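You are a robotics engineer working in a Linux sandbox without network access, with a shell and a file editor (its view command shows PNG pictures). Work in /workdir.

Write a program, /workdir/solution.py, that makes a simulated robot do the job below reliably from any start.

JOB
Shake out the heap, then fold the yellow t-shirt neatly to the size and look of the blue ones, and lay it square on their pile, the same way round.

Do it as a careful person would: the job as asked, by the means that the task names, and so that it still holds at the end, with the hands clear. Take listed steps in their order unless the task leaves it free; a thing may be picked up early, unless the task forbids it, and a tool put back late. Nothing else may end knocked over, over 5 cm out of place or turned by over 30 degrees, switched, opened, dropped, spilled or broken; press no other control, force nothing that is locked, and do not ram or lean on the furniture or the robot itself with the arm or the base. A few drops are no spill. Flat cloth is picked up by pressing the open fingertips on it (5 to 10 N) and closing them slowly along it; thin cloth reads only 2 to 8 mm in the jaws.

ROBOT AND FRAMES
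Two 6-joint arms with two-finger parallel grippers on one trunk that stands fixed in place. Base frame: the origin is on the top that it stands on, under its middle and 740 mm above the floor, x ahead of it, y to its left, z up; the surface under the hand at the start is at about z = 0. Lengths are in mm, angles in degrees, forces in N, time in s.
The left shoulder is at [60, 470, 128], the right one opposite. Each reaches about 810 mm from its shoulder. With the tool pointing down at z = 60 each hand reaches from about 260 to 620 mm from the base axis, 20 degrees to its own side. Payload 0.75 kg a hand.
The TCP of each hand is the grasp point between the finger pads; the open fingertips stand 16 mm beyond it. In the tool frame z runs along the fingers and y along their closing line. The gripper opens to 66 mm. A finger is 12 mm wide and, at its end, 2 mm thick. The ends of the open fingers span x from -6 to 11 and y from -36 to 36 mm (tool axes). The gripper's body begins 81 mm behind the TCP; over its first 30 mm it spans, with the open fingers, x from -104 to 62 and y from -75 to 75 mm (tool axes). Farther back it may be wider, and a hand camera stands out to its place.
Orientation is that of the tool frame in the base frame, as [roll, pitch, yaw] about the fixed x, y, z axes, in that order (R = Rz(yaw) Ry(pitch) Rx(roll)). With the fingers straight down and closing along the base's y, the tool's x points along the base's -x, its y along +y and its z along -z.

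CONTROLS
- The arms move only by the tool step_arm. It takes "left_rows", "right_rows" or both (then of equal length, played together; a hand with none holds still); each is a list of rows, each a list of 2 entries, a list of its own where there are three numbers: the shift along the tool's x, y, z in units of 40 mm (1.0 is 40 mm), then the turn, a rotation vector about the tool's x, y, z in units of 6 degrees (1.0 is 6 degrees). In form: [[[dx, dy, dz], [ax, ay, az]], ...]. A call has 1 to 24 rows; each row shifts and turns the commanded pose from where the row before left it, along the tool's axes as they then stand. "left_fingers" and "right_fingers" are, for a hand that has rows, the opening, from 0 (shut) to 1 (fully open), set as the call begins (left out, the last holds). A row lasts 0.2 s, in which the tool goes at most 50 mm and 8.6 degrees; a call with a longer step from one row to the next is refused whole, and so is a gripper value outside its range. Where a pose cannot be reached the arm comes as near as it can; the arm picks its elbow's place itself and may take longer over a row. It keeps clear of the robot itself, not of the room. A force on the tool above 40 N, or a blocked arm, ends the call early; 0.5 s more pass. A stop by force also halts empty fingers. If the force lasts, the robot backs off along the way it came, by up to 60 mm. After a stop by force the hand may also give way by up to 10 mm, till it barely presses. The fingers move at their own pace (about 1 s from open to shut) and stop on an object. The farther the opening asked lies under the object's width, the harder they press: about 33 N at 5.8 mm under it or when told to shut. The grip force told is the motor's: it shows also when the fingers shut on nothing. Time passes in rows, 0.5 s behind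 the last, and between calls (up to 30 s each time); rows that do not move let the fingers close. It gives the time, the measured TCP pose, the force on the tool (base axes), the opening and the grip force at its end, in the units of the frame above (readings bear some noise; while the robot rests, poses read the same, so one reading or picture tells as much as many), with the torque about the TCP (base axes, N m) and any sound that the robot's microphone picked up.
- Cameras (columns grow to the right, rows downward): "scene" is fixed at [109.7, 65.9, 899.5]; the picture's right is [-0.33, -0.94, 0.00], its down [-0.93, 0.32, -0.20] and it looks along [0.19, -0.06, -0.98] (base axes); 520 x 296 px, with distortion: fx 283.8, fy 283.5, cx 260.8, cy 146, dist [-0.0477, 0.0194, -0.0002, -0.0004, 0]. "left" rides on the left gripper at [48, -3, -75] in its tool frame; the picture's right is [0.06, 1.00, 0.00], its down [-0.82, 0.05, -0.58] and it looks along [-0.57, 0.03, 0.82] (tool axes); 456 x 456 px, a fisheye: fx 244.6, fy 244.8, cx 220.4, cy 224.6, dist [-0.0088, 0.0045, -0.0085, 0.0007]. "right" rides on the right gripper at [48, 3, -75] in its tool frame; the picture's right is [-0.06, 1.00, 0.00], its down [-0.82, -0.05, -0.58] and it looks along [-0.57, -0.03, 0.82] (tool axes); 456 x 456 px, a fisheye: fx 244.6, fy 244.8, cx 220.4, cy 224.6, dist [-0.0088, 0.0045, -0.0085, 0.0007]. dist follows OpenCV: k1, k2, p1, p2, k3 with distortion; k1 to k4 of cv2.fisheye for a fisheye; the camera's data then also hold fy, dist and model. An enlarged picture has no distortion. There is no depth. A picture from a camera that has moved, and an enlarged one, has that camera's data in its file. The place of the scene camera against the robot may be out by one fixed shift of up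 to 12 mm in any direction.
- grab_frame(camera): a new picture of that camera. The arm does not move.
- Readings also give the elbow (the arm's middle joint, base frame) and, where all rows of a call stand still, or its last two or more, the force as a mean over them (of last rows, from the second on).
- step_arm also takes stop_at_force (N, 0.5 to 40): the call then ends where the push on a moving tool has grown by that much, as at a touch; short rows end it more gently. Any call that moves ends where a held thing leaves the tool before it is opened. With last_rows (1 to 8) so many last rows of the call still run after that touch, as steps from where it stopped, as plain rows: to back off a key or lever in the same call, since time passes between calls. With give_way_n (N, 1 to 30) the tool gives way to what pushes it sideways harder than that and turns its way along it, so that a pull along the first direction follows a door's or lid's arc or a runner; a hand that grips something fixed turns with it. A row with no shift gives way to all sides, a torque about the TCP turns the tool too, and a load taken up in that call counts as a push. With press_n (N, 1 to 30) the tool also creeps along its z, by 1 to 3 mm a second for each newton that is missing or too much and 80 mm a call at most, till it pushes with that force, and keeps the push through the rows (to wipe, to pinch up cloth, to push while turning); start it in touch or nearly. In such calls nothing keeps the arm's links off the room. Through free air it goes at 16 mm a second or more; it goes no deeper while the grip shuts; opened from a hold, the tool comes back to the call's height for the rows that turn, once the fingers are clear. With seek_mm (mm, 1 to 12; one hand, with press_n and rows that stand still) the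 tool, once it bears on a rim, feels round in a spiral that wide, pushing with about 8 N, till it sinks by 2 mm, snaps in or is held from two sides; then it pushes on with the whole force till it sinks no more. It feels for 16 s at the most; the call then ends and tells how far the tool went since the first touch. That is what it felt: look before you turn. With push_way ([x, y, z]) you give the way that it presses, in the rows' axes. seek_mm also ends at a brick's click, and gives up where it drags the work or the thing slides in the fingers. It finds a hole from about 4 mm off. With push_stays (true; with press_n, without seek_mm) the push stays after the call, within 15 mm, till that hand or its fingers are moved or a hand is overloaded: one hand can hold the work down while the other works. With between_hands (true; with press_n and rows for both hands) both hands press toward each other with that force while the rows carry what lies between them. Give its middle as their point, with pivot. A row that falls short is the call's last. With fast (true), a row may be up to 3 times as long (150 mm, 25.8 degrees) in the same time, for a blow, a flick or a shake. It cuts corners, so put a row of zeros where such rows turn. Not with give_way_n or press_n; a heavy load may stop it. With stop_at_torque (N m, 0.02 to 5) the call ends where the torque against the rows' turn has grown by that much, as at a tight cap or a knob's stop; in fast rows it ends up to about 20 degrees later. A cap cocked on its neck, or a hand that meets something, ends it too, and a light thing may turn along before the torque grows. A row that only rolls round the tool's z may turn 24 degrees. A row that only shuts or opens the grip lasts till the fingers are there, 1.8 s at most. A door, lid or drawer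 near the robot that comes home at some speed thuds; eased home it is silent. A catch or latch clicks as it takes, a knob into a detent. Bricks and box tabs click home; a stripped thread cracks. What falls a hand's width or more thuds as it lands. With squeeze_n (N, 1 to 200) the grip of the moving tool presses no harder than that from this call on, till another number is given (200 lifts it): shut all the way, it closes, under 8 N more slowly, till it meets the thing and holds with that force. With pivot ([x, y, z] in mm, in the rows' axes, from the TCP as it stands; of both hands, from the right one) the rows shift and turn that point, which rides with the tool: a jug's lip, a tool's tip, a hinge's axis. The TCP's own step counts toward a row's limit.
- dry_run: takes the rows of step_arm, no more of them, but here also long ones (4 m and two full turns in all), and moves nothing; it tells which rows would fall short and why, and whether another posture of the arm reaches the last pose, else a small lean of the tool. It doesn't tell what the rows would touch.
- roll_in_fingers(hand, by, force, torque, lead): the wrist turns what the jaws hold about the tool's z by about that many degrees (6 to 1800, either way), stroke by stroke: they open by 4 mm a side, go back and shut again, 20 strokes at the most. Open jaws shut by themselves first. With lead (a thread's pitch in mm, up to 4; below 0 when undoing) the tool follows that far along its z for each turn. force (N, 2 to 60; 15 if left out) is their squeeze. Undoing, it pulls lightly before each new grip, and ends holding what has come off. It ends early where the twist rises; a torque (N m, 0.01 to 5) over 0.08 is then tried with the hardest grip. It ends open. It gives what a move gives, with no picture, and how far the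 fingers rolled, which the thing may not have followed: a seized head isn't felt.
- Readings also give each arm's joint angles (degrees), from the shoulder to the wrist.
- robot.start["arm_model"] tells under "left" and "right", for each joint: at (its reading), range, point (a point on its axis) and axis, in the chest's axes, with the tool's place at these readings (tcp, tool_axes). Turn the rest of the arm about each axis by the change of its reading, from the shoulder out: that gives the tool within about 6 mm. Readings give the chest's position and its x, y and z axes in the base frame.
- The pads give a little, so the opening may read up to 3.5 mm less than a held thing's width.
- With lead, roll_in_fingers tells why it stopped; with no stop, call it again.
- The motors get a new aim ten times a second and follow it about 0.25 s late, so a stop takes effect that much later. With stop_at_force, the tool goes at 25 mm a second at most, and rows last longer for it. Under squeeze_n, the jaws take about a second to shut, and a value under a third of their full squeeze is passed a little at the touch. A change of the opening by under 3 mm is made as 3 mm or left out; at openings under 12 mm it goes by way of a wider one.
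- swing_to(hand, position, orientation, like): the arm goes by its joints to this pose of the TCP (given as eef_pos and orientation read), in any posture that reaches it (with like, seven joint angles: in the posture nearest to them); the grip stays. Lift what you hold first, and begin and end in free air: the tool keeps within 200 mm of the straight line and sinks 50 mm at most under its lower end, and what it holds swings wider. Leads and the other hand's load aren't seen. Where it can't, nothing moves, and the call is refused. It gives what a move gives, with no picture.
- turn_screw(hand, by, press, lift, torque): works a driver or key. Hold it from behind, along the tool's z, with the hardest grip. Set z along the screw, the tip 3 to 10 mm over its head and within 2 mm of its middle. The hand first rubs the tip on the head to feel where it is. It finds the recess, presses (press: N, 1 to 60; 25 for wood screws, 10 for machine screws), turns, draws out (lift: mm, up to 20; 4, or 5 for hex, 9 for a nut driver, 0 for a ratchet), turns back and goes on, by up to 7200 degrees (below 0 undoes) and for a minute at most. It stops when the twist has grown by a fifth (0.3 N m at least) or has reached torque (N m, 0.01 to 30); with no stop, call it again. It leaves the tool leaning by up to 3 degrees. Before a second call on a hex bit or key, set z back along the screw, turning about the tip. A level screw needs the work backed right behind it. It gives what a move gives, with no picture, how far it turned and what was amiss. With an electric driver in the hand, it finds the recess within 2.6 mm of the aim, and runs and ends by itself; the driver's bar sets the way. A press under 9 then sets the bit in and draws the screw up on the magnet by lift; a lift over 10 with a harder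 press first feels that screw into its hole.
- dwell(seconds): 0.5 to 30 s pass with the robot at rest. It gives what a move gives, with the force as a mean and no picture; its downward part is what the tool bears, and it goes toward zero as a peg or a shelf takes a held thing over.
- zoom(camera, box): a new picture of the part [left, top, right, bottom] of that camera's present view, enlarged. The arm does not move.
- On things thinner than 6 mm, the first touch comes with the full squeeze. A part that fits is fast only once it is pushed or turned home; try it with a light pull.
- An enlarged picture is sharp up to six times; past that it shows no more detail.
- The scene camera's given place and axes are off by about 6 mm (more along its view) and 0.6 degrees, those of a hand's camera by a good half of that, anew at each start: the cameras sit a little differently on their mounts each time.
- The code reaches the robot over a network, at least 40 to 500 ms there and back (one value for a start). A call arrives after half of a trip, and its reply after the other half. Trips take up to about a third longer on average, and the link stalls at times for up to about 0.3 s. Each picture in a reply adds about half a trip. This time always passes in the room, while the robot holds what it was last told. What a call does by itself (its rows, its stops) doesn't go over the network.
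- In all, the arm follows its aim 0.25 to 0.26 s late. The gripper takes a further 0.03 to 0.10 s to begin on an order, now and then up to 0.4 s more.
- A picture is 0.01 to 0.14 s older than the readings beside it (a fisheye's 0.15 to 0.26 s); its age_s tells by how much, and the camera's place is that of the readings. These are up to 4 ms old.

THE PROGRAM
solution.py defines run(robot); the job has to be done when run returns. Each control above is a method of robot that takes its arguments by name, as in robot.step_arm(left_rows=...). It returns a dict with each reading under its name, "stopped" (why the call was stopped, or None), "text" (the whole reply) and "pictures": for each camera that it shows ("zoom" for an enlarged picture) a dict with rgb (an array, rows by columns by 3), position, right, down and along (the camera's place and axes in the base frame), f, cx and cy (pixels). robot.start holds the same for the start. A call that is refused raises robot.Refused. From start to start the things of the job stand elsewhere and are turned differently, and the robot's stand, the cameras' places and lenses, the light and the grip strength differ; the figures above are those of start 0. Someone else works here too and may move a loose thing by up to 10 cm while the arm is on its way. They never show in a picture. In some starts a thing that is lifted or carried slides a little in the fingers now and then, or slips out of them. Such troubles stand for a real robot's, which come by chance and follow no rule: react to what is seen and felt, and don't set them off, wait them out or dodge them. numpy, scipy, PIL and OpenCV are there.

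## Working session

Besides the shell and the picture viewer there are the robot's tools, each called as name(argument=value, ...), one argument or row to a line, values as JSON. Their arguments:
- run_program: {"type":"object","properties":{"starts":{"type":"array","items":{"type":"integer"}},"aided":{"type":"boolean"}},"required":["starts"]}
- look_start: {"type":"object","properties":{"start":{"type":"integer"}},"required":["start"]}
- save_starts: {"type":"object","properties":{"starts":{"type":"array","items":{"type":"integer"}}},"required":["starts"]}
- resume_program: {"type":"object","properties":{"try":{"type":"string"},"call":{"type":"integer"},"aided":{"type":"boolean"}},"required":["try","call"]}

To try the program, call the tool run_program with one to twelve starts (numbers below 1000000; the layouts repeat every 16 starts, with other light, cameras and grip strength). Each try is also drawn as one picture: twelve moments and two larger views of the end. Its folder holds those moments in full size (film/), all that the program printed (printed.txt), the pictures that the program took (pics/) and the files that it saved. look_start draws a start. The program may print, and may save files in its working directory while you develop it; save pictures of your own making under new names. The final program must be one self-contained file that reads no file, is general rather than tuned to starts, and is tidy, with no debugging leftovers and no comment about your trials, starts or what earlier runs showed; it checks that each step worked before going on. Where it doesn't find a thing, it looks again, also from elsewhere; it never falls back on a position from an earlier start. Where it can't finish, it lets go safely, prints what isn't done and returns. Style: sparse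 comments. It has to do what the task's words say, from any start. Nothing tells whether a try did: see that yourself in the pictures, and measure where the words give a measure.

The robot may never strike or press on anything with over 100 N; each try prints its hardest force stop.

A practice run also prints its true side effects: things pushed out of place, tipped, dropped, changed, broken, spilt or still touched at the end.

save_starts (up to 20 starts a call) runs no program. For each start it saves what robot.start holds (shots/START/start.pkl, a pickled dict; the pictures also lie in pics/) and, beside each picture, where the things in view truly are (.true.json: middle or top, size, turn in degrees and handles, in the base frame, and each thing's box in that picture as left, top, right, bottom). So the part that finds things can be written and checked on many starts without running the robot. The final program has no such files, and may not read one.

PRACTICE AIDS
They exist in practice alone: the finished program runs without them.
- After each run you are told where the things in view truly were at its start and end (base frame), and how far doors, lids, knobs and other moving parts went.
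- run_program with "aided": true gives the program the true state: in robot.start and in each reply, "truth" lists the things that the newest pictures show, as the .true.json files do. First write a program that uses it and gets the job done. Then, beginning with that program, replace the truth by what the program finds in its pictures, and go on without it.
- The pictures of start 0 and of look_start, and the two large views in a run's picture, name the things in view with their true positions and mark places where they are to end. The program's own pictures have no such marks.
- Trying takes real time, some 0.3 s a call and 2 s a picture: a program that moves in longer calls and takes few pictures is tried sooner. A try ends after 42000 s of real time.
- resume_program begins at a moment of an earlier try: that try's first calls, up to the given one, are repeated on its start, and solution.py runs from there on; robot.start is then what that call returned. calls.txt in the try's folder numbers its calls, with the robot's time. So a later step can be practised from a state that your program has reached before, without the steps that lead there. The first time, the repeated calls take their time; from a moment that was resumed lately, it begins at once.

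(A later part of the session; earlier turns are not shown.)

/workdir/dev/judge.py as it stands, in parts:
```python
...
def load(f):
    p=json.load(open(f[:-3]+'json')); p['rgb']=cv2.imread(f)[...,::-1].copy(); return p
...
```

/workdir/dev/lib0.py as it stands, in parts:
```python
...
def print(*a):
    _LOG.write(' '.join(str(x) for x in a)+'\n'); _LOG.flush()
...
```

View /workdir/tmp/n.png

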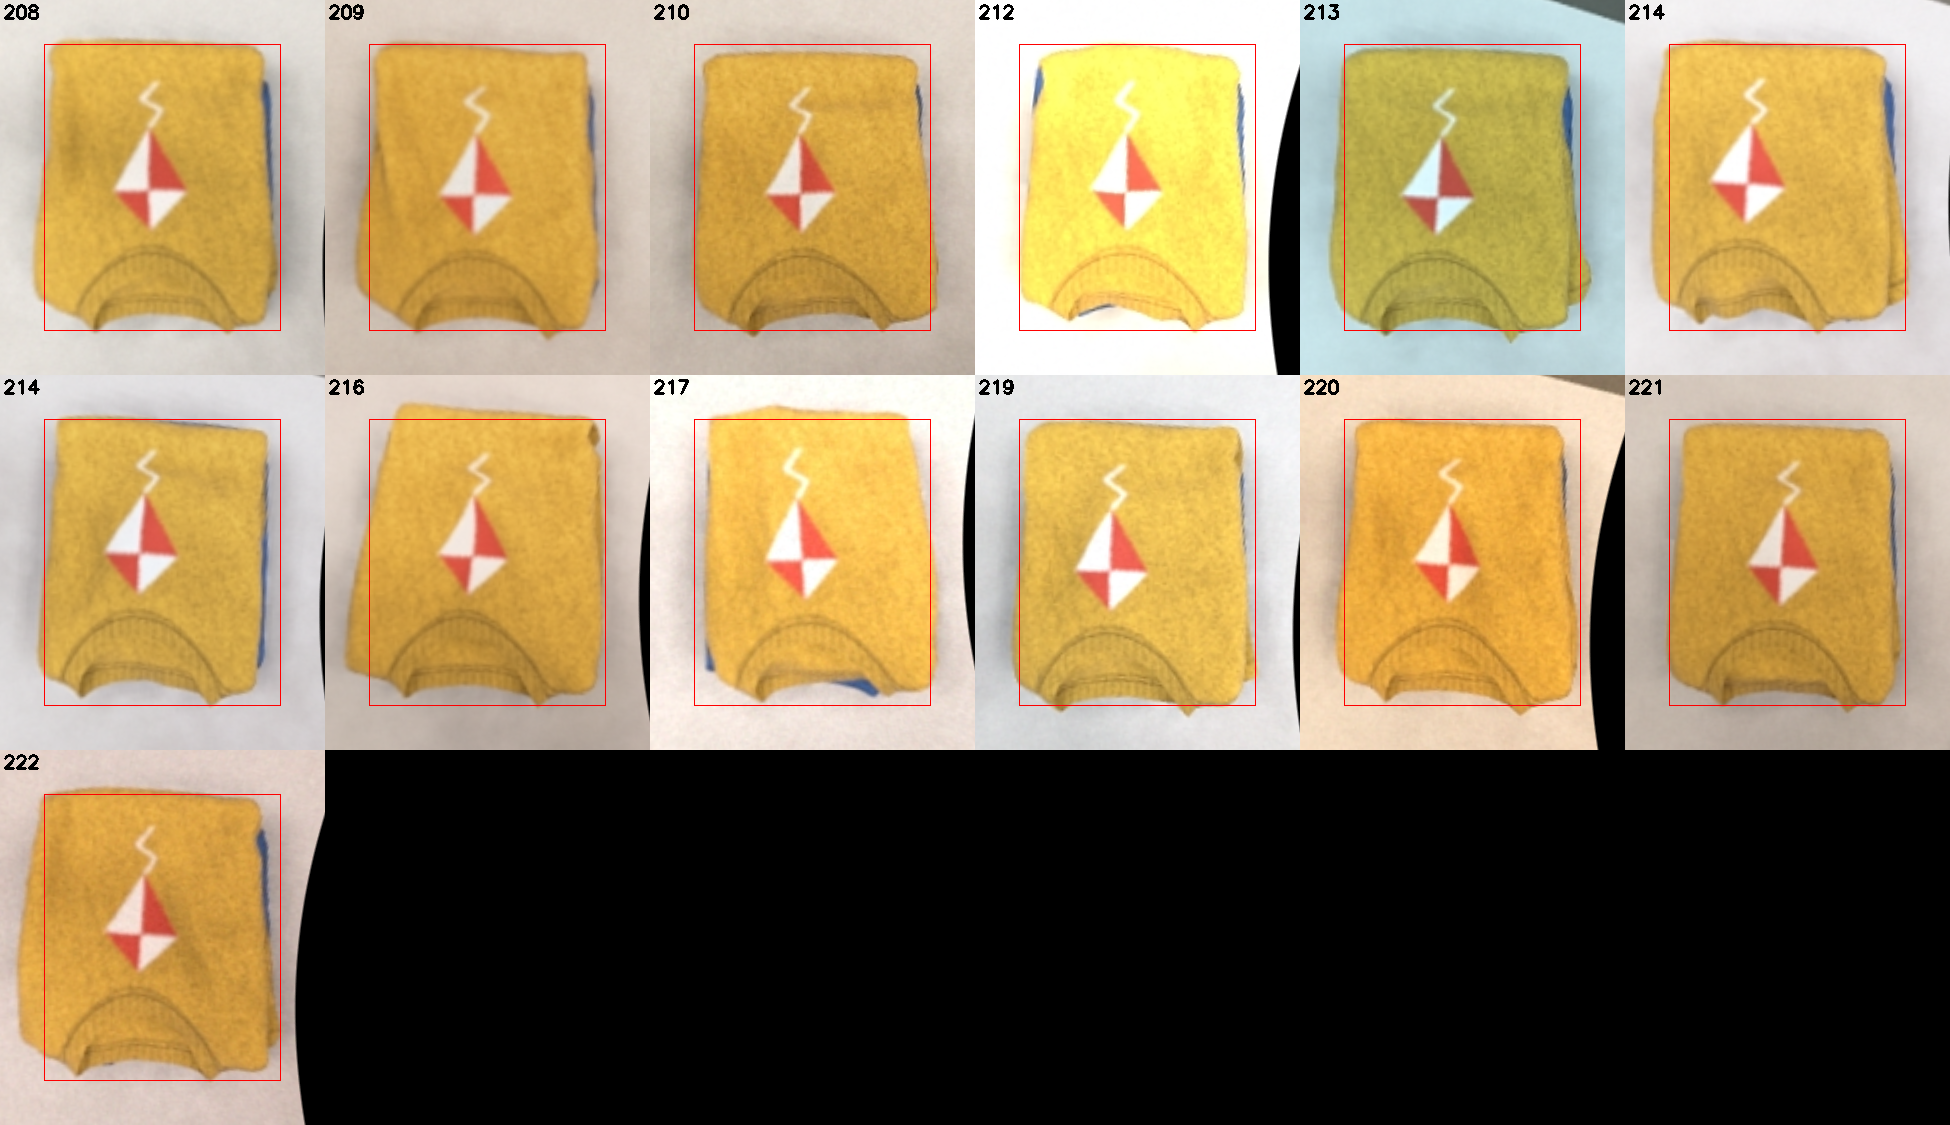

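View /workdir/tmp/m.png

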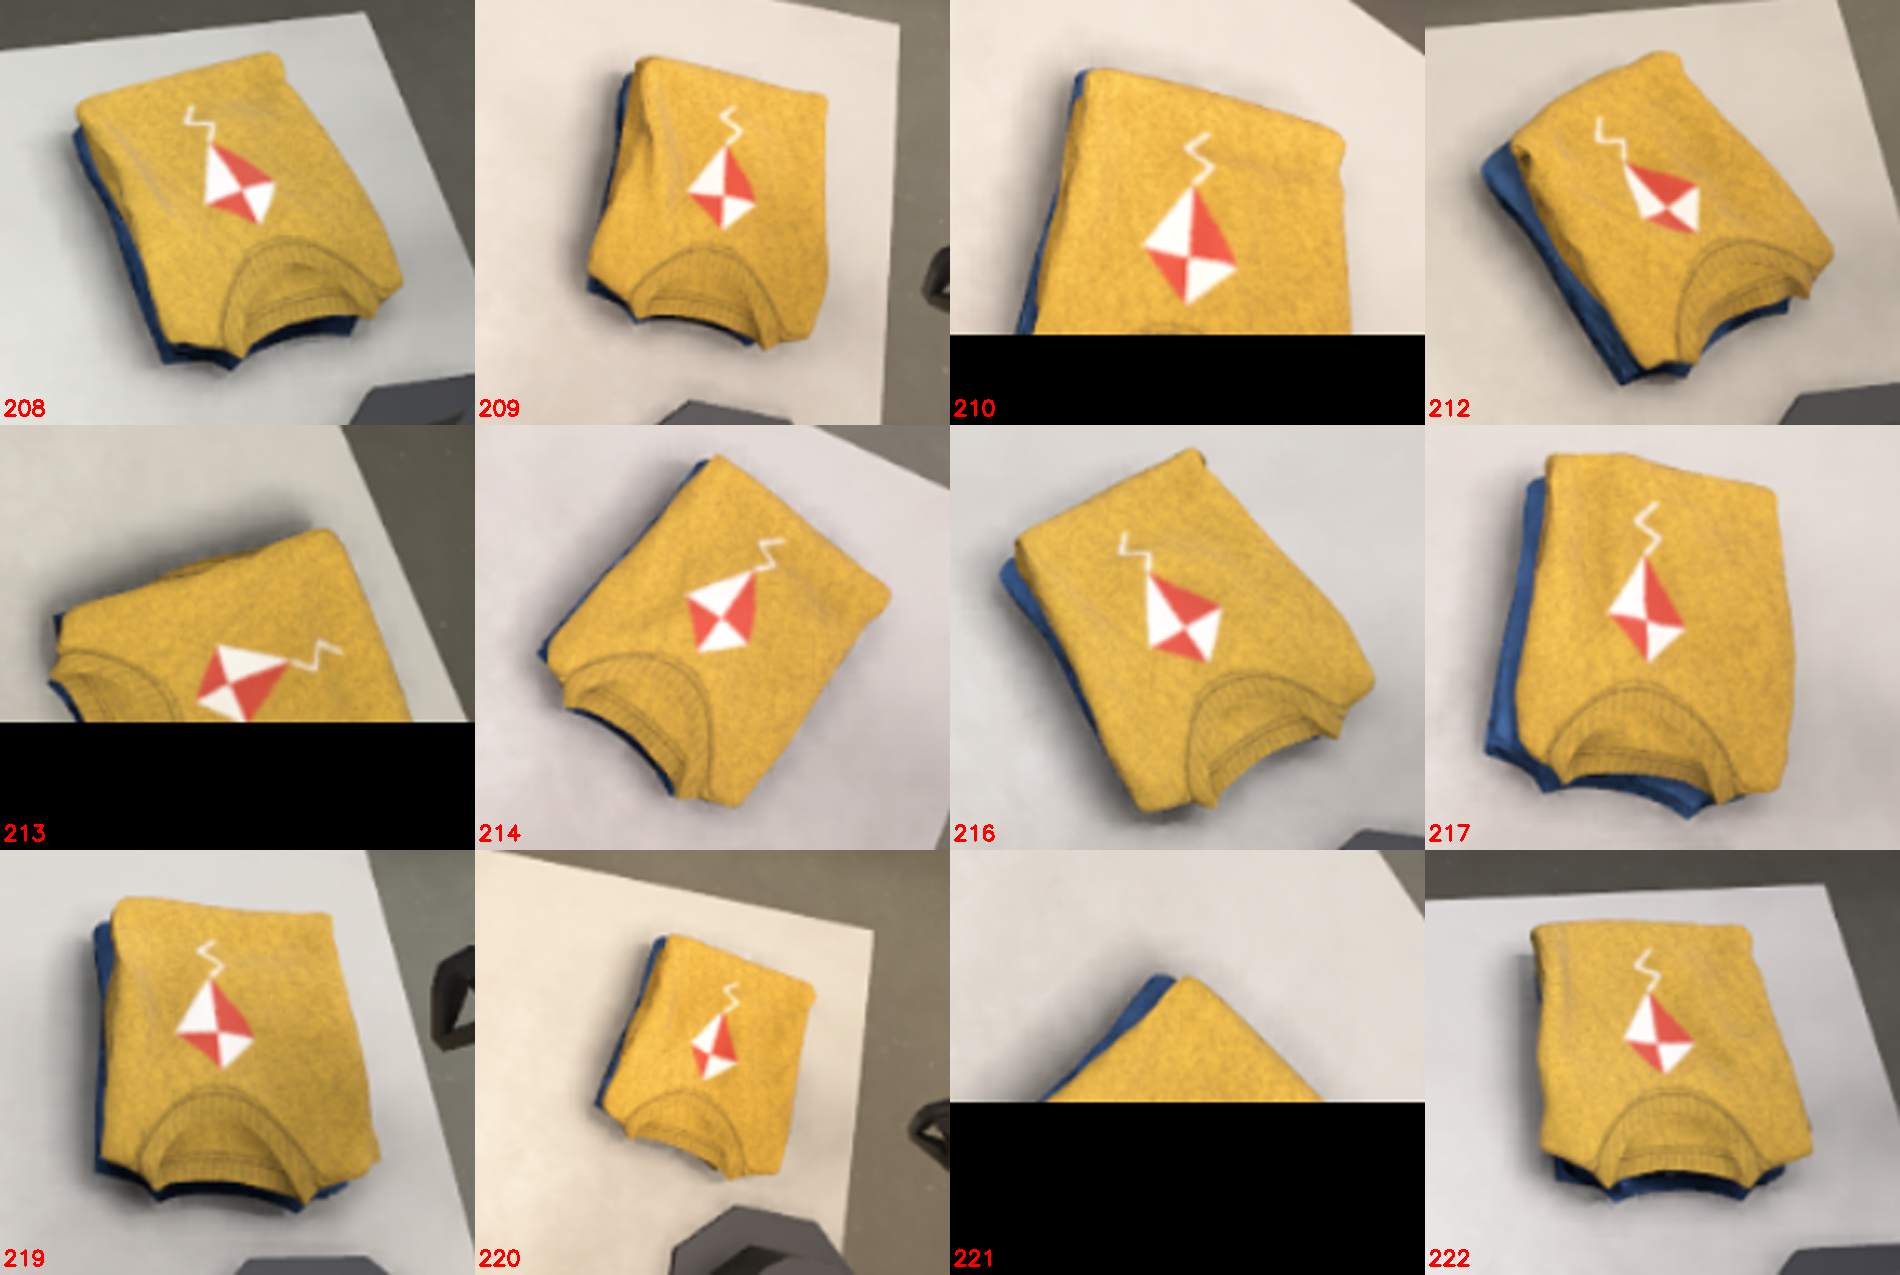

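save_starts(
  starts=[5000,5001,5002,5003,5004,5005,5006,5007,5008,5009,5010,5011,5012,5013,5014,5015,5016,5017,5018,5019],
)

```text
shots/5000: start.pkl, pics/000_scene.true.json, pics/000_right.true.json, pics/000_left.true.json
shots/5001: start.pkl, pics/000_scene.true.json, pics/000_right.true.json, pics/000_left.true.json
shots/5002: start.pkl, pics/000_scene.true.json, pics/000_right.true.json, pics/000_left.true.json
shots/5003: start.pkl, pics/000_scene.true.json, pics/000_right.true.json, pics/000_left.true.json
shots/5004: start.pkl, pics/000_scene.true.json, pics/000_right.true.json, pics/000_left.true.json
shots/5005: start.pkl, pics/000_scene.true.json, pics/000_right.true.json, pics/000_left.true.json
shots/5006: start.pkl, pics/000_scene.true.json, pics/000_right.true.json, pics/000_left.true.json
shots/5007: start.pkl, pics/000_scene.true.json, pics/000_right.true.json, pics/000_left.true.json
shots/5008: start.pkl, pics/000_scene.true.json, pics/000_right.true.json, pics/000_left.true.json
shots/5009: start.pkl, pics/000_scene.true.json, pics/000_right.true.json, pics/000_left.true.json
shots/5010: start.pkl, pics/000_scene.true.json, pics/000_right.true.json, pics/000_left.true.json
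shots/5011: start.pkl, pics/000_scene.true.json, pics/000_right.true.json, pics/000_left.true.json
shots/5012: start.pkl, pics/000_scene.true.json, pics/000_right.true.json, pics/000_left.true.json
shots/5013: start.pkl, pics/000_scene.true.json, pics/000_right.true.json, pics/000_left.true.json
shots/5014: start.pkl, pics/000_scene.true.json, pics/000_right.true.json, pics/000_left.true.json
shots/5015: start.pkl, pics/000_scene.true.json, pics/000_right.true.json, pics/000_left.true.json
shots/5016: start.pkl, pics/000_scene.true.json, pics/000_right.true.json, pics/000_left.true.json
shots/5017: start.pkl, pics/000_scene.true.json, pics/000_right.true.json, pics/000_left.true.json
shots/5018: start.pkl, pics/000_scene.true.json, pics/000_right.true.json, pics/000_left.true.json
shots/5019: start.pkl, pics/000_scene.true.json, pics/000_right.true.json, pics/000_left.true.json
```

save_starts(
  starts=[5020,5021,5022,5023,5024,5025,5026,5027,5028,5029,5030,5031,5032,5033,5034,5035,5036,5037,5038,5039],
)

```text
shots/5020: start.pkl, pics/000_scene.true.json, pics/000_right.true.json, pics/000_left.true.json
shots/5021: start.pkl, pics/000_scene.true.json, pics/000_right.true.json, pics/000_left.true.json
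shots/5022: start.pkl, pics/000_scene.true.json, pics/000_right.true.json, pics/000_left.true.json
shots/5023: start.pkl, pics/000_scene.true.json, pics/000_right.true.json, pics/000_left.true.json
shots/5024: start.pkl, pics/000_scene.true.json, pics/000_right.true.json, pics/000_left.true.json
shots/5025: start.pkl, pics/000_scene.true.json, pics/000_right.true.json, pics/000_left.true.json
shots/5026: start.pkl, pics/000_scene.true.json, pics/000_right.true.json, pics/000_left.true.json
shots/5027: start.pkl, pics/000_scene.true.json, pics/000_right.true.json, pics/000_left.true.json
shots/5028: start.pkl, pics/000_scene.true.json, pics/000_right.true.json, pics/000_left.true.json
shots/5029: start.pkl, pics/000_scene.true.json, pics/000_right.true.json, pics/000_left.true.json
shots/5030: start.pkl, pics/000_scene.true.json, pics/000_right.true.json, pics/000_left.true.json
shots/5031: start.pkl, pics/000_scene.true.json, pics/000_right.true.json, pics/000_left.true.json
shots/5032: start.pkl, pics/000_scene.true.json, pics/000_right.true.json, pics/000_left.true.json
shots/5033: start.pkl, pics/000_scene.true.json, pics/000_right.true.json, pics/000_left.true.json
shots/5034: start.pkl, pics/000_scene.true.json, pics/000_right.true.json, pics/000_left.true.json
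shots/5035: start.pkl, pics/000_scene.true.json, pics/000_right.true.json, pics/000_left.true.json
shots/5036: start.pkl, pics/000_scene.true.json, pics/000_right.true.json, pics/000_left.true.json
shots/5037: start.pkl, pics/000_scene.true.json, pics/000_right.true.json, pics/000_left.true.json
shots/5038: start.pkl, pics/000_scene.true.json, pics/000_right.true.json, pics/000_left.true.json
shots/5039: start.pkl, pics/000_scene.true.json, pics/000_right.true.json, pics/000_left.true.json
```

save_starts(
  starts=[5040,5041,5042,5043,5044,5045,5046,5047,5048,5049,5050,5051,5052,5053,5054,5055,5056,5057,5058,5059],
)

```text
shots/5040: start.pkl, pics/000_scene.true.json, pics/000_right.true.json, pics/000_left.true.json
shots/5041: start.pkl, pics/000_scene.true.json, pics/000_right.true.json, pics/000_left.true.json
shots/5042: start.pkl, pics/000_scene.true.json, pics/000_right.true.json, pics/000_left.true.json
shots/5043: start.pkl, pics/000_scene.true.json, pics/000_right.true.json, pics/000_left.true.json
shots/5044: start.pkl, pics/000_scene.true.json, pics/000_right.true.json, pics/000_left.true.json
shots/5045: start.pkl, pics/000_scene.true.json, pics/000_right.true.json, pics/000_left.true.json
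shots/5046: start.pkl, pics/000_scene.true.json, pics/000_right.true.json, pics/000_left.true.json
shots/5047: start.pkl, pics/000_scene.true.json, pics/000_right.true.json, pics/000_left.true.json
shots/5048: start.pkl, pics/000_scene.true.json, pics/000_right.true.json, pics/000_left.true.json
shots/5049: start.pkl, pics/000_scene.true.json, pics/000_right.true.json, pics/000_left.true.json
shots/5050: start.pkl, pics/000_scene.true.json, pics/000_right.true.json, pics/000_left.true.json
shots/5051: start.pkl, pics/000_scene.true.json, pics/000_right.true.json, pics/000_left.true.json
shots/5052: start.pkl, pics/000_scene.true.json, pics/000_right.true.json, pics/000_left.true.json
shots/5053: start.pkl, pics/000_scene.true.json, pics/000_right.true.json, pics/000_left.true.json
shots/5054: start.pkl, pics/000_scene.true.json, pics/000_right.true.json, pics/000_left.true.json
shots/5055: start.pkl, pics/000_scene.true.json, pics/000_right.true.json, pics/000_left.true.json
shots/5056: start.pkl, pics/000_scene.true.json, pics/000_right.true.json, pics/000_left.true.json
shots/5057: start.pkl, pics/000_scene.true.json, pics/000_right.true.json, pics/000_left.true.json
shots/5058: start.pkl, pics/000_scene.true.json, pics/000_right.true.json, pics/000_left.true.json
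shots/5059: start.pkl, pics/000_scene.true.json, pics/000_right.true.json, pics/000_left.true.json
```

save_starts(
  starts=[5060,5061,5062,5063,5064,5065,5066,5067,5068,5069,5070,5071,5072,5073,5074,5075,5076,5077,5078,5079],
)

```text
shots/5060: start.pkl, pics/000_scene.true.json, pics/000_right.true.json, pics/000_left.true.json
shots/5061: start.pkl, pics/000_scene.true.json, pics/000_right.true.json, pics/000_left.true.json
shots/5062: start.pkl, pics/000_scene.true.json, pics/000_right.true.json, pics/000_left.true.json
shots/5063: start.pkl, pics/000_scene.true.json, pics/000_right.true.json, pics/000_left.true.json
shots/5064: start.pkl, pics/000_scene.true.json, pics/000_right.true.json, pics/000_left.true.json
shots/5065: start.pkl, pics/000_scene.true.json, pics/000_right.true.json, pics/000_left.true.json
shots/5066: start.pkl, pics/000_scene.true.json, pics/000_right.true.json, pics/000_left.true.json
shots/5067: start.pkl, pics/000_scene.true.json, pics/000_right.true.json, pics/000_left.true.json
shots/5068: start.pkl, pics/000_scene.true.json, pics/000_right.true.json, pics/000_left.true.json
shots/5069: start.pkl, pics/000_scene.true.json, pics/000_right.true.json, pics/000_left.true.json
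shots/5070: start.pkl, pics/000_scene.true.json, pics/000_right.true.json, pics/000_left.true.json
shots/5071: start.pkl, pics/000_scene.true.json, pics/000_right.true.json, pics/000_left.true.json
shots/5072: start.pkl, pics/000_scene.true.json, pics/000_right.true.json, pics/000_left.true.json
shots/5073: start.pkl, pics/000_scene.true.json, pics/000_right.true.json, pics/000_left.true.json
shots/5074: start.pkl, pics/000_scene.true.json, pics/000_right.true.json, pics/000_left.true.json
shots/5075: start.pkl, pics/000_scene.true.json, pics/000_right.true.json, pics/000_left.true.json
shots/5076: start.pkl, pics/000_scene.true.json, pics/000_right.true.json, pics/000_left.true.json
shots/5077: start.pkl, pics/000_scene.true.json, pics/000_right.true.json, pics/000_left.true.json
shots/5078: start.pkl, pics/000_scene.true.json, pics/000_right.true.json, pics/000_left.true.json
shots/5079: start.pkl, pics/000_scene.true.json, pics/000_right.true.json, pics/000_left.true.json
```

```bash
cd /workdir && cmp solution.py final_v12.py && echo same && wc -l solution.py && ls src dev && cat src/c_view.py
```

```text
same
1314 solution.py
dev:
bite.py
build.sh
cal.py
cam.py
col.py
collect.py
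devlog.py
e1.py
e2.py
e3.py
e4.py
e5.py
e6.py
e7.py
ends.py
final.py
flaw.py
grips.py
held.py
hem.py
hmask.py
judge.py
laid.py
lap.py
last.py
lib0.py
mock.py
off.py
par.py
plan.py
reg.py
reg2.py
rv.py
sep.py
share.py
sheet.py
show.py
span.py
story.py
sv.py
t1.py
vs.py
why.py
x1.py
x10.py
x11.py
x12.py
x13.py
x14.py
x15.py
x16.py
x17.py
x18.py
x19.py
x2.py
x20.py
x21.py
x22.py
x3.py
x4.py
x5.py
x6.py
x7.py
x8.py
x9.py
xc.py
zall.py
zat.py
zooms.py
zoomv.py

src:
a_head.py
b_arms.py
c_view.py
d_shirt.py
d_tpile.py
e_hands.py
e_open.py
f_fold.py
g_stack.py
h_job.py

# ---------------------------------------------------------------- pictures

CELL = 2.0
WORK_AREA = (-20, 580, -320, 500)


def around(place, half):
    return place[0] - half, place[0] + half, place[1] - half, place[1] + half


def project(picture, points):
    """Pixels of base-frame points, and whether each lies in the picture."""
    d = np.asarray(points, float) - np.asarray(picture["position"])
    x, y, z = (d @ np.asarray(picture[axis]) for axis in ("right", "down", "along"))
    k = picture.get("dist")
    if picture.get("model") == "fisheye":
        r = np.hypot(x, y) + 1e-9
        angle = np.arctan2(r, z)
        scale = angle * np.polyval([*k[::-1], 1], angle ** 2) / r
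        u, v, seen = x * scale, y * scale, angle < 0.98
    else:
        u, v = x / np.maximum(z, 1), y / np.maximum(z, 1)
        r2 = u * u + v * v
        seen = r2 < 2.5
        if k is not None and len(k):
            scale = 1 + k[0] * r2 + k[1] * r2 ** 2 + k[4] * r2 ** 3
            u, v = (u * scale + 2 * k[2] * u * v + k[3] * (r2 + 2 * u * u),
                    v * scale + k[2] * (r2 + 2 * v * v) + 2 * k[3] * u * v)
    u, v = u * picture["f"] + picture["cx"], v * picture.get("fy", picture["f"]) + picture["cy"]
    rows, columns = picture["rgb"].shape[:2]
    return u, v, seen & (u > 1) & (v > 1) & (u < columns - 2) & (v < rows - 2)


def largest_part(mask):
    labels, count = ndimage.label(mask)
    if not count:
        return mask
    return ndimage.binary_fill_holes(labels == np.bincount(labels[mask]).argmax())


def paint(polygons, shape, origin, cell):
    image = np.zeros(shape, "u1")
    for polygon in polygons:
        cv2.fillPoly(image, [((polygon - origin) / cell * 16)[:, ::-1].round().astype("i4")], 1, shift=4)
    return image > 0


def overlap(a, b):
    return np.count_nonzero(a & b) / max(np.count_nonzero(a | b), 1)


def climb(score, values, steps, rounds):
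    """The best score near the given values, and the values that give it."""
    simplex = np.asarray(values, float) + np.vstack([np.zeros(len(steps)), np.diag(steps)])
    found = optimize.minimize(lambda v: -score(v), simplex[0], method="Nelder-Mead",
                              options={"initial_simplex": simplex, "maxfev": rounds})
    return -found.fun, found.x


class TopView:
    """A picture laid onto a level plane; cell (i, j) lies at origin + CELL * (i, j)."""

    def __init__(self, picture, area=WORK_AREA, height=4.0):
        self.origin = np.array([area[0], area[2]], float)
        self.camera, self.height = np.asarray(picture["position"], float), height
        x, y = np.meshgrid(np.arange(area[0], area[1], CELL), np.arange(area[2], area[3], CELL), indexing="ij")
        self.places = np.stack([x, y], axis=-1)
        self.points = np.dstack([x, y, np.full_like(x, height)])
        u, v, self.seen = project(picture, self.points)
        self.rgb = cv2.remap(picture["rgb"], u.astype("f4"), v.astype("f4"), cv2.INTER_LINEAR)
        self.rgb[~self.seen] = 0

    def colour(self, hues, saturation):
        hue, sat, value = cv2.split(cv2.cvtColor(cv2.GaussianBlur(self.rgb, (3, 3), 0), cv2.COLOR_RGB2HSV))
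        return (hue >= hues[0]) & (hue <= hues[1]) & (sat > saturation) & (value > 35) & self.seen

    def yellow(self):
        return largest_part(self.colour((13, 32), 112) | self.red())

    def red(self):
        return self.colour((0, 8), 110) | self.colour((172, 180), 110)

    def blue(self):
        return largest_part(self.colour((98, 118), 75))

    def shown_at(self, places, height):
        """Where places at another height show in this view."""
        return self.camera[:2] + (places - self.camera[:2]) * (self.camera[2] - self.height) / (self.camera[2] - height)

    def at(self, image, places, outside=0.0):
        cells = (np.asarray(places, float) - self.origin) / CELL
        return ndimage.map_coordinates(image.astype("f4"), np.moveaxis(cells, -1, 0), order=1, cval=outside)


def view_past_fingers(picture, tcp, turn, area, height, gap):
    """The top view from a hand's camera, without what the fingers hide on both sides of a gap."""
    view = TopView(picture, area, height)
    camera = turn.inv().apply(np.asarray(picture["position"]) - tcp)
    rays = (view.points - tcp) @ turn.as_matrix() - camera
    x, y, _ = np.moveaxis(camera + rays * (TCP_TO_TIP - camera[2]) / np.maximum(rays[..., 2:], 1), -1, 0)
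    view.seen &= x > np.where(np.abs(y) < gap / 2, -20, 15 - 0.3 * np.maximum(np.abs(y) - 30, 0))
    return view
```

```bash
cd /workdir && cat > tmp/colm.py <<'EOF'
import pickle, glob, numpy as np, cv2, os
from scipy import ndimage
rows=[]
for s in range(5000,5080):
    p=f'shots/{s}/start.pkl'
    if not os.path.exists(p): continue
    d=pickle.load(open(p,'rb'))
    for cam,pic in d['pictures'].items():
        rgb=pic['rgb']
        h,sa,v=cv2.split(cv2.cvtColor(cv2.GaussianBlur(rgb,(3,3),0),cv2.COLOR_RGB2HSV))
        # generous yellow
        m=(h>=10)&(h<=45)&(sa>135)&(v>35)
        m=ndimage.binary_erosion(m,iterations=2)
        b=(h>=90)&(h<=130)&(sa>90)&(v>35)
        b=ndimage.binary_erosion(b,iterations=2)
        out=[s,cam]
        if m.sum()>300:
            out+= [int(m.sum()),*np.percentile(h[m],[1,50,99]).astype(int),*np.percentile(sa[m],[1,50]).astype(int),int(np.median(v[m]))]
        else: out+=[0]*7
        if b.sum()>300:
            out+= [int(b.sum()),*np.percentile(h[b],[1,50,99]).astype(int),*np.percentile(sa[b],[1,50]).astype(int),int(np.median(v[b]))]
        else: out+=[0]*7
        rows.append(out)
import pandas as pd
EOF
sed -i '$d' tmp/colm.py; cat >> tmp/colm.py <<'EOF'
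for cam in ('scene','left','right'):
    r=[x for x in rows if x[1]==cam and x[2]>0]
    a=np.array([x[2:9] for x in r])
    print(cam,len(r),'yellow hue p1 min',a[:,1].min(),'med range',a[:,2].min(),a[:,2].max(),'p99 max',a[:,3].max(),'sat med min',a[:,5].min(),'val',a[:,6].min(),a[:,6].max())
    print('  top p99:',sorted([(x[5],x[4],x[0]) for x in r])[-6:])
    print('  low sat:',sorted([(x[7],x[0]) for x in r])[:6])
    r=[x for x in rows if x[1]==cam and x[9]>0]
    if r:
        a=np.array([x[9:] for x in r])
        print(cam,len(r),'blue hue p1 min',a[:,1].min(),'med range',a[:,2].min(),a[:,2].max(),'p99 max',a[:,3].max(),'sat med min',a[:,5].min(),'val',a[:,6].min(),a[:,6].max())
EOF
python3 tmp/colm.py
```

```text
scene 80 yellow hue p1 min 15 med range 17 22 p99 max 31 sat med min 155 val 159 234
  top p99: [(np.int64(23), np.int64(21), 5055), (np.int64(23), np.int64(21), 5072), (np.int64(23), np.int64(22), 5015), (np.int64(24), np.int64(21), 5045), (np.int64(25), np.int64(20), 5054), (np.int64(31), np.int64(19), 5019)]
  low sat: [(np.int64(155), 5017), (np.int64(157), 5070), (np.int64(158), 5015), (np.int64(158), 5039), (np.int64(161), 5000), (np.int64(161), 5006)]
scene 77 blue hue p1 min 106 med range 106 110 p99 max 111 sat med min 100 val 132 237
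left 80 yellow hue p1 min 11 med range 18 22 p99 max 35 sat med min 157 val 149 249
  top p99: [(np.int64(34), np.int64(21), 5047), (np.int64(34), np.int64(21), 5065), (np.int64(34), np.int64(21), 5066), (np.int64(35), np.int64(21), 5041), (np.int64(35), np.int64(21), 5042), (np.int64(35), np.int64(22), 5026)]
  low sat: [(np.int64(157), 5014), (np.int64(158), 5060), (np.int64(161), 5023), (np.int64(161), 5028), (np.int64(162), 5007), (np.int64(162), 5008)]
left 9 blue hue p1 min 99 med range 107 109 p99 max 110 sat med min 114 val 72 181
right 80 yellow hue p1 min 11 med range 17 26 p99 max 35 sat med min 142 val 159 250
  top p99: [(np.int64(34), np.int64(21), 5009), (np.int64(34), np.int64(21), 5049), (np.int64(34), np.int64(21), 5072), (np.int64(35), np.int64(21), 5041), (np.int64(35), np.int64(22), 5045), (np.int64(35), np.int64(22), 5052)]
  low sat: [(np.int64(142), 5039), (np.int64(157), 5062), (np.int64(157), 5072), (np.int64(158), 5000), (np.int64(158), 5052), (np.int64(158), 5057)]
right 80 blue hue p1 min 92 med range 106 109 p99 max 111 sat med min 98 val 120 224
```

```bash
cd /workdir && sed -n 1,420p solution.py
```

```text
"""Shake out a heaped yellow t-shirt, fold it like the blue ones and lay it on their pile.

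Lengths are in mm and angles in degrees, in the base frame. Places of a hand are those of its fingertips.
"""
import cv2
import numpy as np
from scipy import ndimage, optimize, stats
from scipy.spatial.transform import Rotation

HANDS = ("left", "right")
SIDES = {"left": 1, "right": -1}
TIME_LIMIT = 2500.0


class Setback(Exception):
    """A step did not work; the hands let go and the robot looks again."""


class Miss(Setback):
    """A grip did not come about, and the shirt lies undisturbed."""


def unit(v):
    v = np.asarray(v, float)
    return v / (np.linalg.norm(v) + 1e-9)


def heading(v):
    return np.degrees(np.arctan2(v[1], v[0]))


def along(angle):
    return np.array([np.cos(np.radians(angle)), np.sin(np.radians(angle))])


def wrap(angle, period=360.0):
    return (angle + period / 2) % period - period / 2


def distance(a, b):
    return float(np.linalg.norm(np.asarray(a)[:2] - np.asarray(b)[:2]))


# ---------------------------------------------------------------- arms

SHOULDER = {"left": np.array([60.0, 470.0, 128.0]), "right": np.array([60.0, -470.0, 128.0])}
UPPER_ARM, FOREARM, WRIST_TO_TIP, TCP_TO_TIP = 306.0, 300.0, 216.0, 16.0
LONGEST_SPAN = 588.0
ROW_TURN, ROLL_RANGE = 8.2, 167.0
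UPRIGHT = dict.fromkeys(HANDS, (0.0, 0.0))
PARK = {"left": (270.0, 500.0, 170.0), "right": (270.0, -500.0, 210.0)}


def bearing(hand, tips):
    d = np.asarray(tips, float)[..., :2] - SHOULDER[hand][:2]
    return np.degrees(np.arctan2(d[..., 1], d[..., 0]))


def free_yaw(hand, place, angle):
    """The angle as a yaw within the wrist's range at that place."""
    return float(bearing(hand, place) + wrap(angle - bearing(hand, place)))


def tool_axis(leans):
    """The fingers' direction for a lean: a level vector that points where the tips point, its length in degrees."""
    angle = np.linalg.norm(leans, axis=-1, keepdims=True) + 1e-9
    return np.concatenate([leans / angle * np.sin(np.radians(angle)), -np.cos(np.radians(angle))], axis=-1)


def posture(hand, tips, axis):
    """Shoulder-to-wrist length, the upper arm's rise and the forearm's direction for these fingertips."""
    wrist = tips - SHOULDER[hand] - WRIST_TO_TIP * axis
    out, span = np.linalg.norm(wrist[..., :2], axis=-1), np.linalg.norm(wrist, axis=-1)
    cosine = (UPPER_ARM ** 2 + span ** 2 - FOREARM ** 2) / (2 * UPPER_ARM * span)
    rise = np.arctan2(wrist[..., 2], out) + np.arccos(np.clip(cosine, -1, 1))
    elbow = UPPER_ARM * np.concatenate([wrist[..., :2] * (np.cos(rise) / out)[..., None], np.sin(rise)[..., None]], -1)
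    return span, np.degrees(rise), (wrist - elbow) / FOREARM


def reaching_leans(hand, tips, wanted=(0.0, 0.0)):
    """The wanted leans, with as much outward lean added as each place needs; NaN where none reaches it."""
    tips = np.atleast_2d(tips)
    leans = np.reshape(wanted, (-1, 1, 2)) + np.arange(131.0)[:, None] * along(bearing(hand, tips)).T[:, None]
    axis = tool_axis(leans)
    span, rise, forearm = posture(hand, tips[:, None], axis)
    ok = (span < LONGEST_SPAN) & (rise > 13) & (np.sum(forearm * axis, axis=-1) > -0.45)
    return np.where(ok.any(1)[:, None], leans[np.arange(len(tips)), ok.argmax(1)], np.nan)


def tool_poses(hand, tips, leans, yaws, twists):
    """TCP places and tool rotations for rows of fingertip places, leans, yaws and small extra turns."""
    out, toward, axis = bearing(hand, tips), np.degrees(np.arctan2(leans[:, 1], leans[:, 0])), tool_axis(leans)

    def turned(yaw):
        return Rotation.from_euler("ZYZ", np.c_[toward, 180 - np.linalg.norm(leans, axis=1), toward - yaw], degrees=True)

    hinge, closing = np.cross(posture(hand, tips, axis)[2], axis), turned(out).apply([0, 1, 0])
    roll = np.degrees(np.arctan2(np.sum(np.cross(hinge, closing) * axis, axis=1), np.sum(hinge * closing, axis=1)))
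    middle = out + np.clip(wrap(roll, 180), -60, 60)
    turns = Rotation.from_rotvec(twists) * turned(np.clip(yaws, middle - ROLL_RANGE, middle + ROLL_RANGE))
    return tips - turns.apply([0, 0, TCP_TO_TIP]), turns


class Arms:
    """Moves the fingertips along ways given in the scene camera's frame."""

    def __init__(self, robot):
        self.robot = robot
        self.readings = dict(robot.start)
        self.offset = {h: np.zeros(3) for h in HANDS}
        self.command = {h: self.pose(h) for h in HANDS}
        self.yaw = {h: heading(-self.pose(h)[1].apply([1, 0, 0])) for h in HANDS}
        self.lean = {h: np.zeros(2) for h in HANDS}
        self.berth = 202.0

    def pose(self, hand):
        return (np.array(self.readings[hand + "_eef_pos"], float),
                Rotation.from_euler("xyz", self.readings[hand + "_orientation"], degrees=True))

    def tip(self, hand, commanded=False):
        tcp, turn = self.command[hand] if commanded else self.pose(hand)
        return tcp + turn.apply([0, 0, TCP_TO_TIP]) - self.offset[hand]

    def lag(self, hand):
        """How far the soft joints leave the fingertips behind their command."""
        return self.tip(hand, True) - self.tip(hand)

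    def scene_error(self):
        """What has to be added to a place in the scene camera's frame to get the true one."""
        return np.mean(list(self.offset.values()), axis=0)[:2]

    def pair_up(self):
        """Give both hands one offset, so that they stay as far apart while they turn together; gives their places."""
        self.offset["left"][:2] = self.offset["right"][:2] = self.scene_error()
        return [self.tip(hand)[:2] for hand in HANDS]

    def first_reaching(self, hand, place, leans):
        """The index of the first lean with which the hand reaches a place on the table."""
        needed = reaching_leans(hand, [self.offset[hand] + (*place, 14)] * len(leans), leans)
        return np.argmax(np.linalg.norm(needed - leans, axis=1) < 0.5)

    def width(self, hand):
        return self.readings[hand + "_grip_width"]

    def clock(self):
        return self.readings["time_s"]

    def play(self, poses, fingers=None, **options):
        count = len(next(iter(poses.values())))
        for first in range(0, count, 24):
            call = dict(options)
            for hand, path in poses.items():
                call[hand + "_rows"] = [self._row(hand, *pose) for pose in path[first:first + 24]]
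                if fingers is not None:
                    call[hand + "_fingers"] = fingers
            try:
                reply = self.robot.step_arm(**call)
            except self.robot.Refused as refusal:
                reply = {"stopped": f"refused: {refusal}"}
            self.readings.update(reply)
            trouble = reply["stopped"] or next((k for k in reply if "out of reach" in k), None)
            for hand in poses:
                if trouble or "press_n" in options or np.linalg.norm(self.lag(hand)) > 40:
                    self.command[hand] = self.pose(hand)
            if trouble:
                raise Setback(trouble)

    def _row(self, hand, tcp, turn):
        last_tcp, last_turn = self.command[hand]
        self.command[hand] = (tcp, turn)
        return [(last_turn.inv().apply(tcp - last_tcp) / 40).tolist(),
                ((last_turn.inv() * turn).as_rotvec(degrees=True) / 6).tolist()]

    def stay(self, hands, rows=1, fingers=None, **options):
        self.play({h: [self.command[h]] * rows for h in hands}, fingers, **options)

    def round_base(self, hand, tips, leans):
        """The places, moved outward as far as the fingers and the gripper need to pass the arm's own base."""
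        nearest = np.interp(tips[:, 2:], (0, 120, 260), (self.berth, 175, 130))
        for back in (0, 100):
            out = (tips - back * tool_axis(leans) - SHOULDER[hand]) * (1, 1, 0)
            tips = tips + out * np.maximum(nearest / np.linalg.norm(out, axis=1, keepdims=True) - 1, 0)
        return tips

    def move(self, ways, yaws=None, fingers=None, pace=48.0, rest=0, leans=None, **options):
        """Take each hand through its list of places, in step, turning it to its yaw on the way."""
        ways = {h: np.vstack([self.tip(h, True), way]) + self.offset[h] for h, way in ways.items()}
        legs = np.max([np.linalg.norm(np.diff(way, axis=0), axis=1) for way in ways.values()], axis=0)
        knots = np.r_[0, np.cumsum(legs + 0.01)]
        share = np.linspace(0, 1, int(knots[-1] / 6) + 20)
        tracks, effort = {}, 1e-6
        for hand, way in ways.items():
            tips = np.stack([np.interp(share * knots[-1], knots, column) for column in way.T], axis=1)
            wanted = self.lean[hand] + np.outer(share, (leans or self.lean)[hand] - self.lean[hand])
            tips[1:] = self.round_base(hand, tips, wanted)[1:]
            lean = reaching_leans(hand, tips, wanted)
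            beyond = np.isnan(lean[:, 0])
            if beyond[len(beyond) // 4:].any():
                raise Setback(f"the {hand} hand cannot reach {way[-1].round()}")
            lean[beyond] = lean[~beyond][0]
            yaw = self.yaw[hand] + share * ((yaws or self.yaw)[hand] - self.yaw[hand])
            first = tool_poses(hand, tips[:1], lean[:1], yaw[:1], np.zeros((1, 3)))[1][0]
            twists = np.outer(1 - share, (self.command[hand][1] * first.inv()).as_rotvec())
            tracks[hand] = np.c_[tips, lean, yaw, twists]
            tcps, turns = tool_poses(hand, tips, lean, yaw, twists)
            effort = np.maximum(effort, np.linalg.norm(np.diff(tcps, axis=0), axis=1) / pace)
            effort = np.maximum(effort, np.degrees((turns[:-1].inv() * turns[1:]).magnitude()) / ROW_TURN)
        effort = np.r_[0, np.cumsum(effort)]
        marks = np.r_[np.linspace(0, effort[-1], int(effort[-1]) + 2)[1:], [effort[-1]] * rest]
        poses = {}
        for hand, track in tracks.items():
            rows = np.stack([np.interp(marks, effort, column) for column in track.T], axis=1)
            tcps, turns = tool_poses(hand, rows[:, :3], rows[:, 3:5], rows[:, 5], rows[:, 6:])
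            poses[hand] = [(tcps[i], turns[i]) for i in range(len(marks))]
            self.yaw[hand] = rows[-1, 5]
            self.lean[hand] = np.asarray((leans or self.lean)[hand], float)
        self.play(poses, fingers, **options)

    def shake(self, hands, stroke):
        swings = (0.8, 1.0, 0.2, 0.0, 0.8, 1.0, 0.2, 0.0, 0.0)
        self.play({h: [(self.command[h][0] + k * np.asarray(stroke), self.command[h][1]) for k in swings]
                   for h in hands}, fast=True)

    def park(self, hands=HANDS):
        ways = {}
        for hand in hands:
            x, y, z = self.tip(hand)
            if distance((x, y), PARK[hand]) > 30:
                ways[hand] = [(x, y, max(z, 110)), PARK[hand]]
        if ways:
            self.move(ways, {"left": -30.0, "right": 30.0}, leans=UPRIGHT)


# ---------------------------------------------------------------- pictures

CELL = 2.0
WORK_AREA = (-20, 580, -320, 500)


def around(place, half):
    return place[0] - half, place[0] + half, place[1] - half, place[1] + half


def project(picture, points):
    """Pixels of base-frame points, and whether each lies in the picture."""
    d = np.asarray(points, float) - np.asarray(picture["position"])
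    x, y, z = (d @ np.asarray(picture[axis]) for axis in ("right", "down", "along"))
    k = picture.get("dist")
    if picture.get("model") == "fisheye":
        r = np.hypot(x, y) + 1e-9
        angle = np.arctan2(r, z)
        scale = angle * np.polyval([*k[::-1], 1], angle ** 2) / r
        u, v, seen = x * scale, y * scale, angle < 0.98
    else:
        u, v = x / np.maximum(z, 1), y / np.maximum(z, 1)
        r2 = u * u + v * v
        seen = r2 < 2.5
        if k is not None and len(k):
            scale = 1 + k[0] * r2 + k[1] * r2 ** 2 + k[4] * r2 ** 3
            u, v = (u * scale + 2 * k[2] * u * v + k[3] * (r2 + 2 * u * u),
                    v * scale + k[2] * (r2 + 2 * v * v) + 2 * k[3] * u * v)
    u, v = u * picture["f"] + picture["cx"], v * picture.get("fy", picture["f"]) + picture["cy"]
    rows, columns = picture["rgb"].shape[:2]
    return u, v, seen & (u > 1) & (v > 1) & (u < columns - 2) & (v < rows - 2)


def largest_part(mask):
    labels, count = ndimage.label(mask)
    if not count:
        return mask
    return ndimage.binary_fill_holes(labels == np.bincount(labels[mask]).argmax())


def paint(polygons, shape, origin, cell):
    image = np.zeros(shape, "u1")
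    for polygon in polygons:
        cv2.fillPoly(image, [((polygon - origin) / cell * 16)[:, ::-1].round().astype("i4")], 1, shift=4)
    return image > 0


def overlap(a, b):
    return np.count_nonzero(a & b) / max(np.count_nonzero(a | b), 1)


def climb(score, values, steps, rounds):
    """The best score near the given values, and the values that give it."""
    simplex = np.asarray(values, float) + np.vstack([np.zeros(len(steps)), np.diag(steps)])
    found = optimize.minimize(lambda v: -score(v), simplex[0], method="Nelder-Mead",
                              options={"initial_simplex": simplex, "maxfev": rounds})
    return -found.fun, found.x


class TopView:
    """A picture laid onto a level plane; cell (i, j) lies at origin + CELL * (i, j)."""

    def __init__(self, picture, area=WORK_AREA, height=4.0):
        self.origin = np.array([area[0], area[2]], float)
        self.camera, self.height = np.asarray(picture["position"], float), height
        x, y = np.meshgrid(np.arange(area[0], area[1], CELL), np.arange(area[2], area[3], CELL), indexing="ij")
        self.places = np.stack([x, y], axis=-1)
        self.points = np.dstack([x, y, np.full_like(x, height)])
        u, v, self.seen = project(picture, self.points)
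        self.rgb = cv2.remap(picture["rgb"], u.astype("f4"), v.astype("f4"), cv2.INTER_LINEAR)
        self.rgb[~self.seen] = 0

    def colour(self, hues, saturation):
        hue, sat, value = cv2.split(cv2.cvtColor(cv2.GaussianBlur(self.rgb, (3, 3), 0), cv2.COLOR_RGB2HSV))
        return (hue >= hues[0]) & (hue <= hues[1]) & (sat > saturation) & (value > 35) & self.seen

    def yellow(self):
        return largest_part(self.colour((13, 32), 112) | self.red())

    def red(self):
        return self.colour((0, 8), 110) | self.colour((172, 180), 110)

    def blue(self):
        return largest_part(self.colour((98, 118), 75))

    def shown_at(self, places, height):
        """Where places at another height show in this view."""
        return self.camera[:2] + (places - self.camera[:2]) * (self.camera[2] - self.height) / (self.camera[2] - height)

    def at(self, image, places, outside=0.0):
        cells = (np.asarray(places, float) - self.origin) / CELL
        return ndimage.map_coordinates(image.astype("f4"), np.moveaxis(cells, -1, 0), order=1, cval=outside)


def view_past_fingers(picture, tcp, turn, area, height, gap):
    """The top view from a hand's camera, without what the fingers hide on both sides of a gap."""
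    view = TopView(picture, area, height)
    camera = turn.inv().apply(np.asarray(picture["position"]) - tcp)
    rays = (view.points - tcp) @ turn.as_matrix() - camera
    x, y, _ = np.moveaxis(camera + rays * (TCP_TO_TIP - camera[2]) / np.maximum(rays[..., 2:], 1), -1, 0)
    view.seen &= x > np.where(np.abs(y) < gap / 2, -20, 15 - 0.3 * np.maximum(np.abs(y) - 30, 0))
    return view


# ---------------------------------------------------------------- the shirt's shape

# Half of the flat shirt's outline as (across, down from the collar's tips).
HALF = np.array([(0, 16), (30, 11), (52, 0), (74, 18), (132, 45), (190, 80), (242, 120), (201, 188), (160, 180),
                 (157, 437)], float)
OUTLINE = np.vstack([HALF[1:], HALF[::-1] * (-1, 1)])
SLEEVE_TIP, HEM_CORNER, PRINT = HALF[6], HALF[9], np.array([0.0, 110.0])


def clip_polygon(polygon, heights):
    """The part of a polygon whose corners' heights are below zero."""
    after, next_heights = np.roll(polygon, -1, axis=0), np.roll(heights, -1)
    cuts = polygon + (after - polygon) * (heights / (heights - next_heights + 1e-9))[:, None]
    keep = np.stack([heights <= 0, heights * next_heights < 0], axis=1)
    return np.stack([polygon, cuts], axis=1)[keep]


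class Lie:
    """How the shirt lies: the place and heading of its middle, and one straight fold or none."""

    MIDDLE = np.array([0.0, 220.0])

    def __init__(self, x, y, angle, fold_angle, fold_distance):
        self.values = np.array([x, y, angle, fold_angle, fold_distance])
        self.middle = self.values[:2]
        self.across, self.down = along(angle - 90), along(angle)
        self.normal = along(fold_angle)
        self.far = 1 if self.across[0] > 0 else -1
        self.fit = 0.0

    def beyond_fold(self, points):
        return (np.asarray(points, float) - self.MIDDLE) @ self.normal - self.values[4]

    def place(self, points):
        """Where points of the flat shirt lie on the table."""
        points = np.asarray(points, float)
        folded = points - self.MIDDLE - 2 * np.maximum(self.beyond_fold(points), 0)[..., None] * self.normal
        return self.middle + folded @ np.array([self.across, self.down])

    def locate(self, places):
        """Where places on the table lie on the shirt's unfolded part."""
        return (np.asarray(places, float) - self.middle) @ np.array([self.across, self.down]).T + self.MIDDLE

    def is_clear(self, point):
        """Whether no distant part of the shirt lies over or under this point."""
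        beyond = self.beyond_fold(point)
        twin = point - 2 * beyond * self.normal
        return abs(beyond) < 40 or cv2.pointPolygonTest(OUTLINE.astype("f4"), twin.tolist(), True) < -8

    def parts(self):
        heights = self.beyond_fold(OUTLINE)
        return [self.place(p) for p in (clip_polygon(OUTLINE, heights), clip_polygon(OUTLINE, -heights)) if len(p) > 2]

    def samples(self, spacing):
        """A grid of the places that the shirt covers."""
        origin = self.middle - 420
        return origin + spacing * np.argwhere(paint(self.parts(), (840 // spacing,) * 2, origin, spacing))


def fit_lie(view, cloth):
    """The lie that covers the cloth best; its fit is the shared area over the joint one, or 0 if too little shows."""
    centre = view.places[cloth].mean(0)

    def refine(values, step, rounds):
        real, seen = cloth[::step, ::step], view.seen[::step, ::step]
        return climb(lambda v: overlap(paint(Lie(*v).parts(), real.shape, view.origin, CELL * step) & seen, real),
                     values, np.array([14, 14, 5, 6, 12]) * step / 3, rounds)

    folds = [(a, d) for a in range(0, 360, 12) for d in (0, 25, 50, 80, 110, 140)] + [(0, 400)]
    angles = np.arange(0, 360, 8)
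    turns = np.array([(along(a - 90), along(a)) for a in angles])
    known = ndimage.uniform_filter(np.where(view.seen, cloth, 0.5), 5)
    guesses = []
    for fold in folds:
        points = Lie(0, 0, 90, *fold).samples(15)
        middle = points.mean(0)
        shared = view.at(known, centre + (points - middle) @ turns).sum(1) * 15 ** 2
        best = shared.argmax()
        joint = len(points) * 15 ** 2 + cloth.sum() * CELL ** 2 - shared[best]
        guesses.append((shared[best] / joint, [*centre - middle @ turns[best], angles[best], *fold]))

    ranked = sorted(guesses, key=lambda g: -g[0])[:14]
    ranked = sorted((refine(v, 3, 110) for _, v in ranked), key=lambda g: -g[0])[:3]
```

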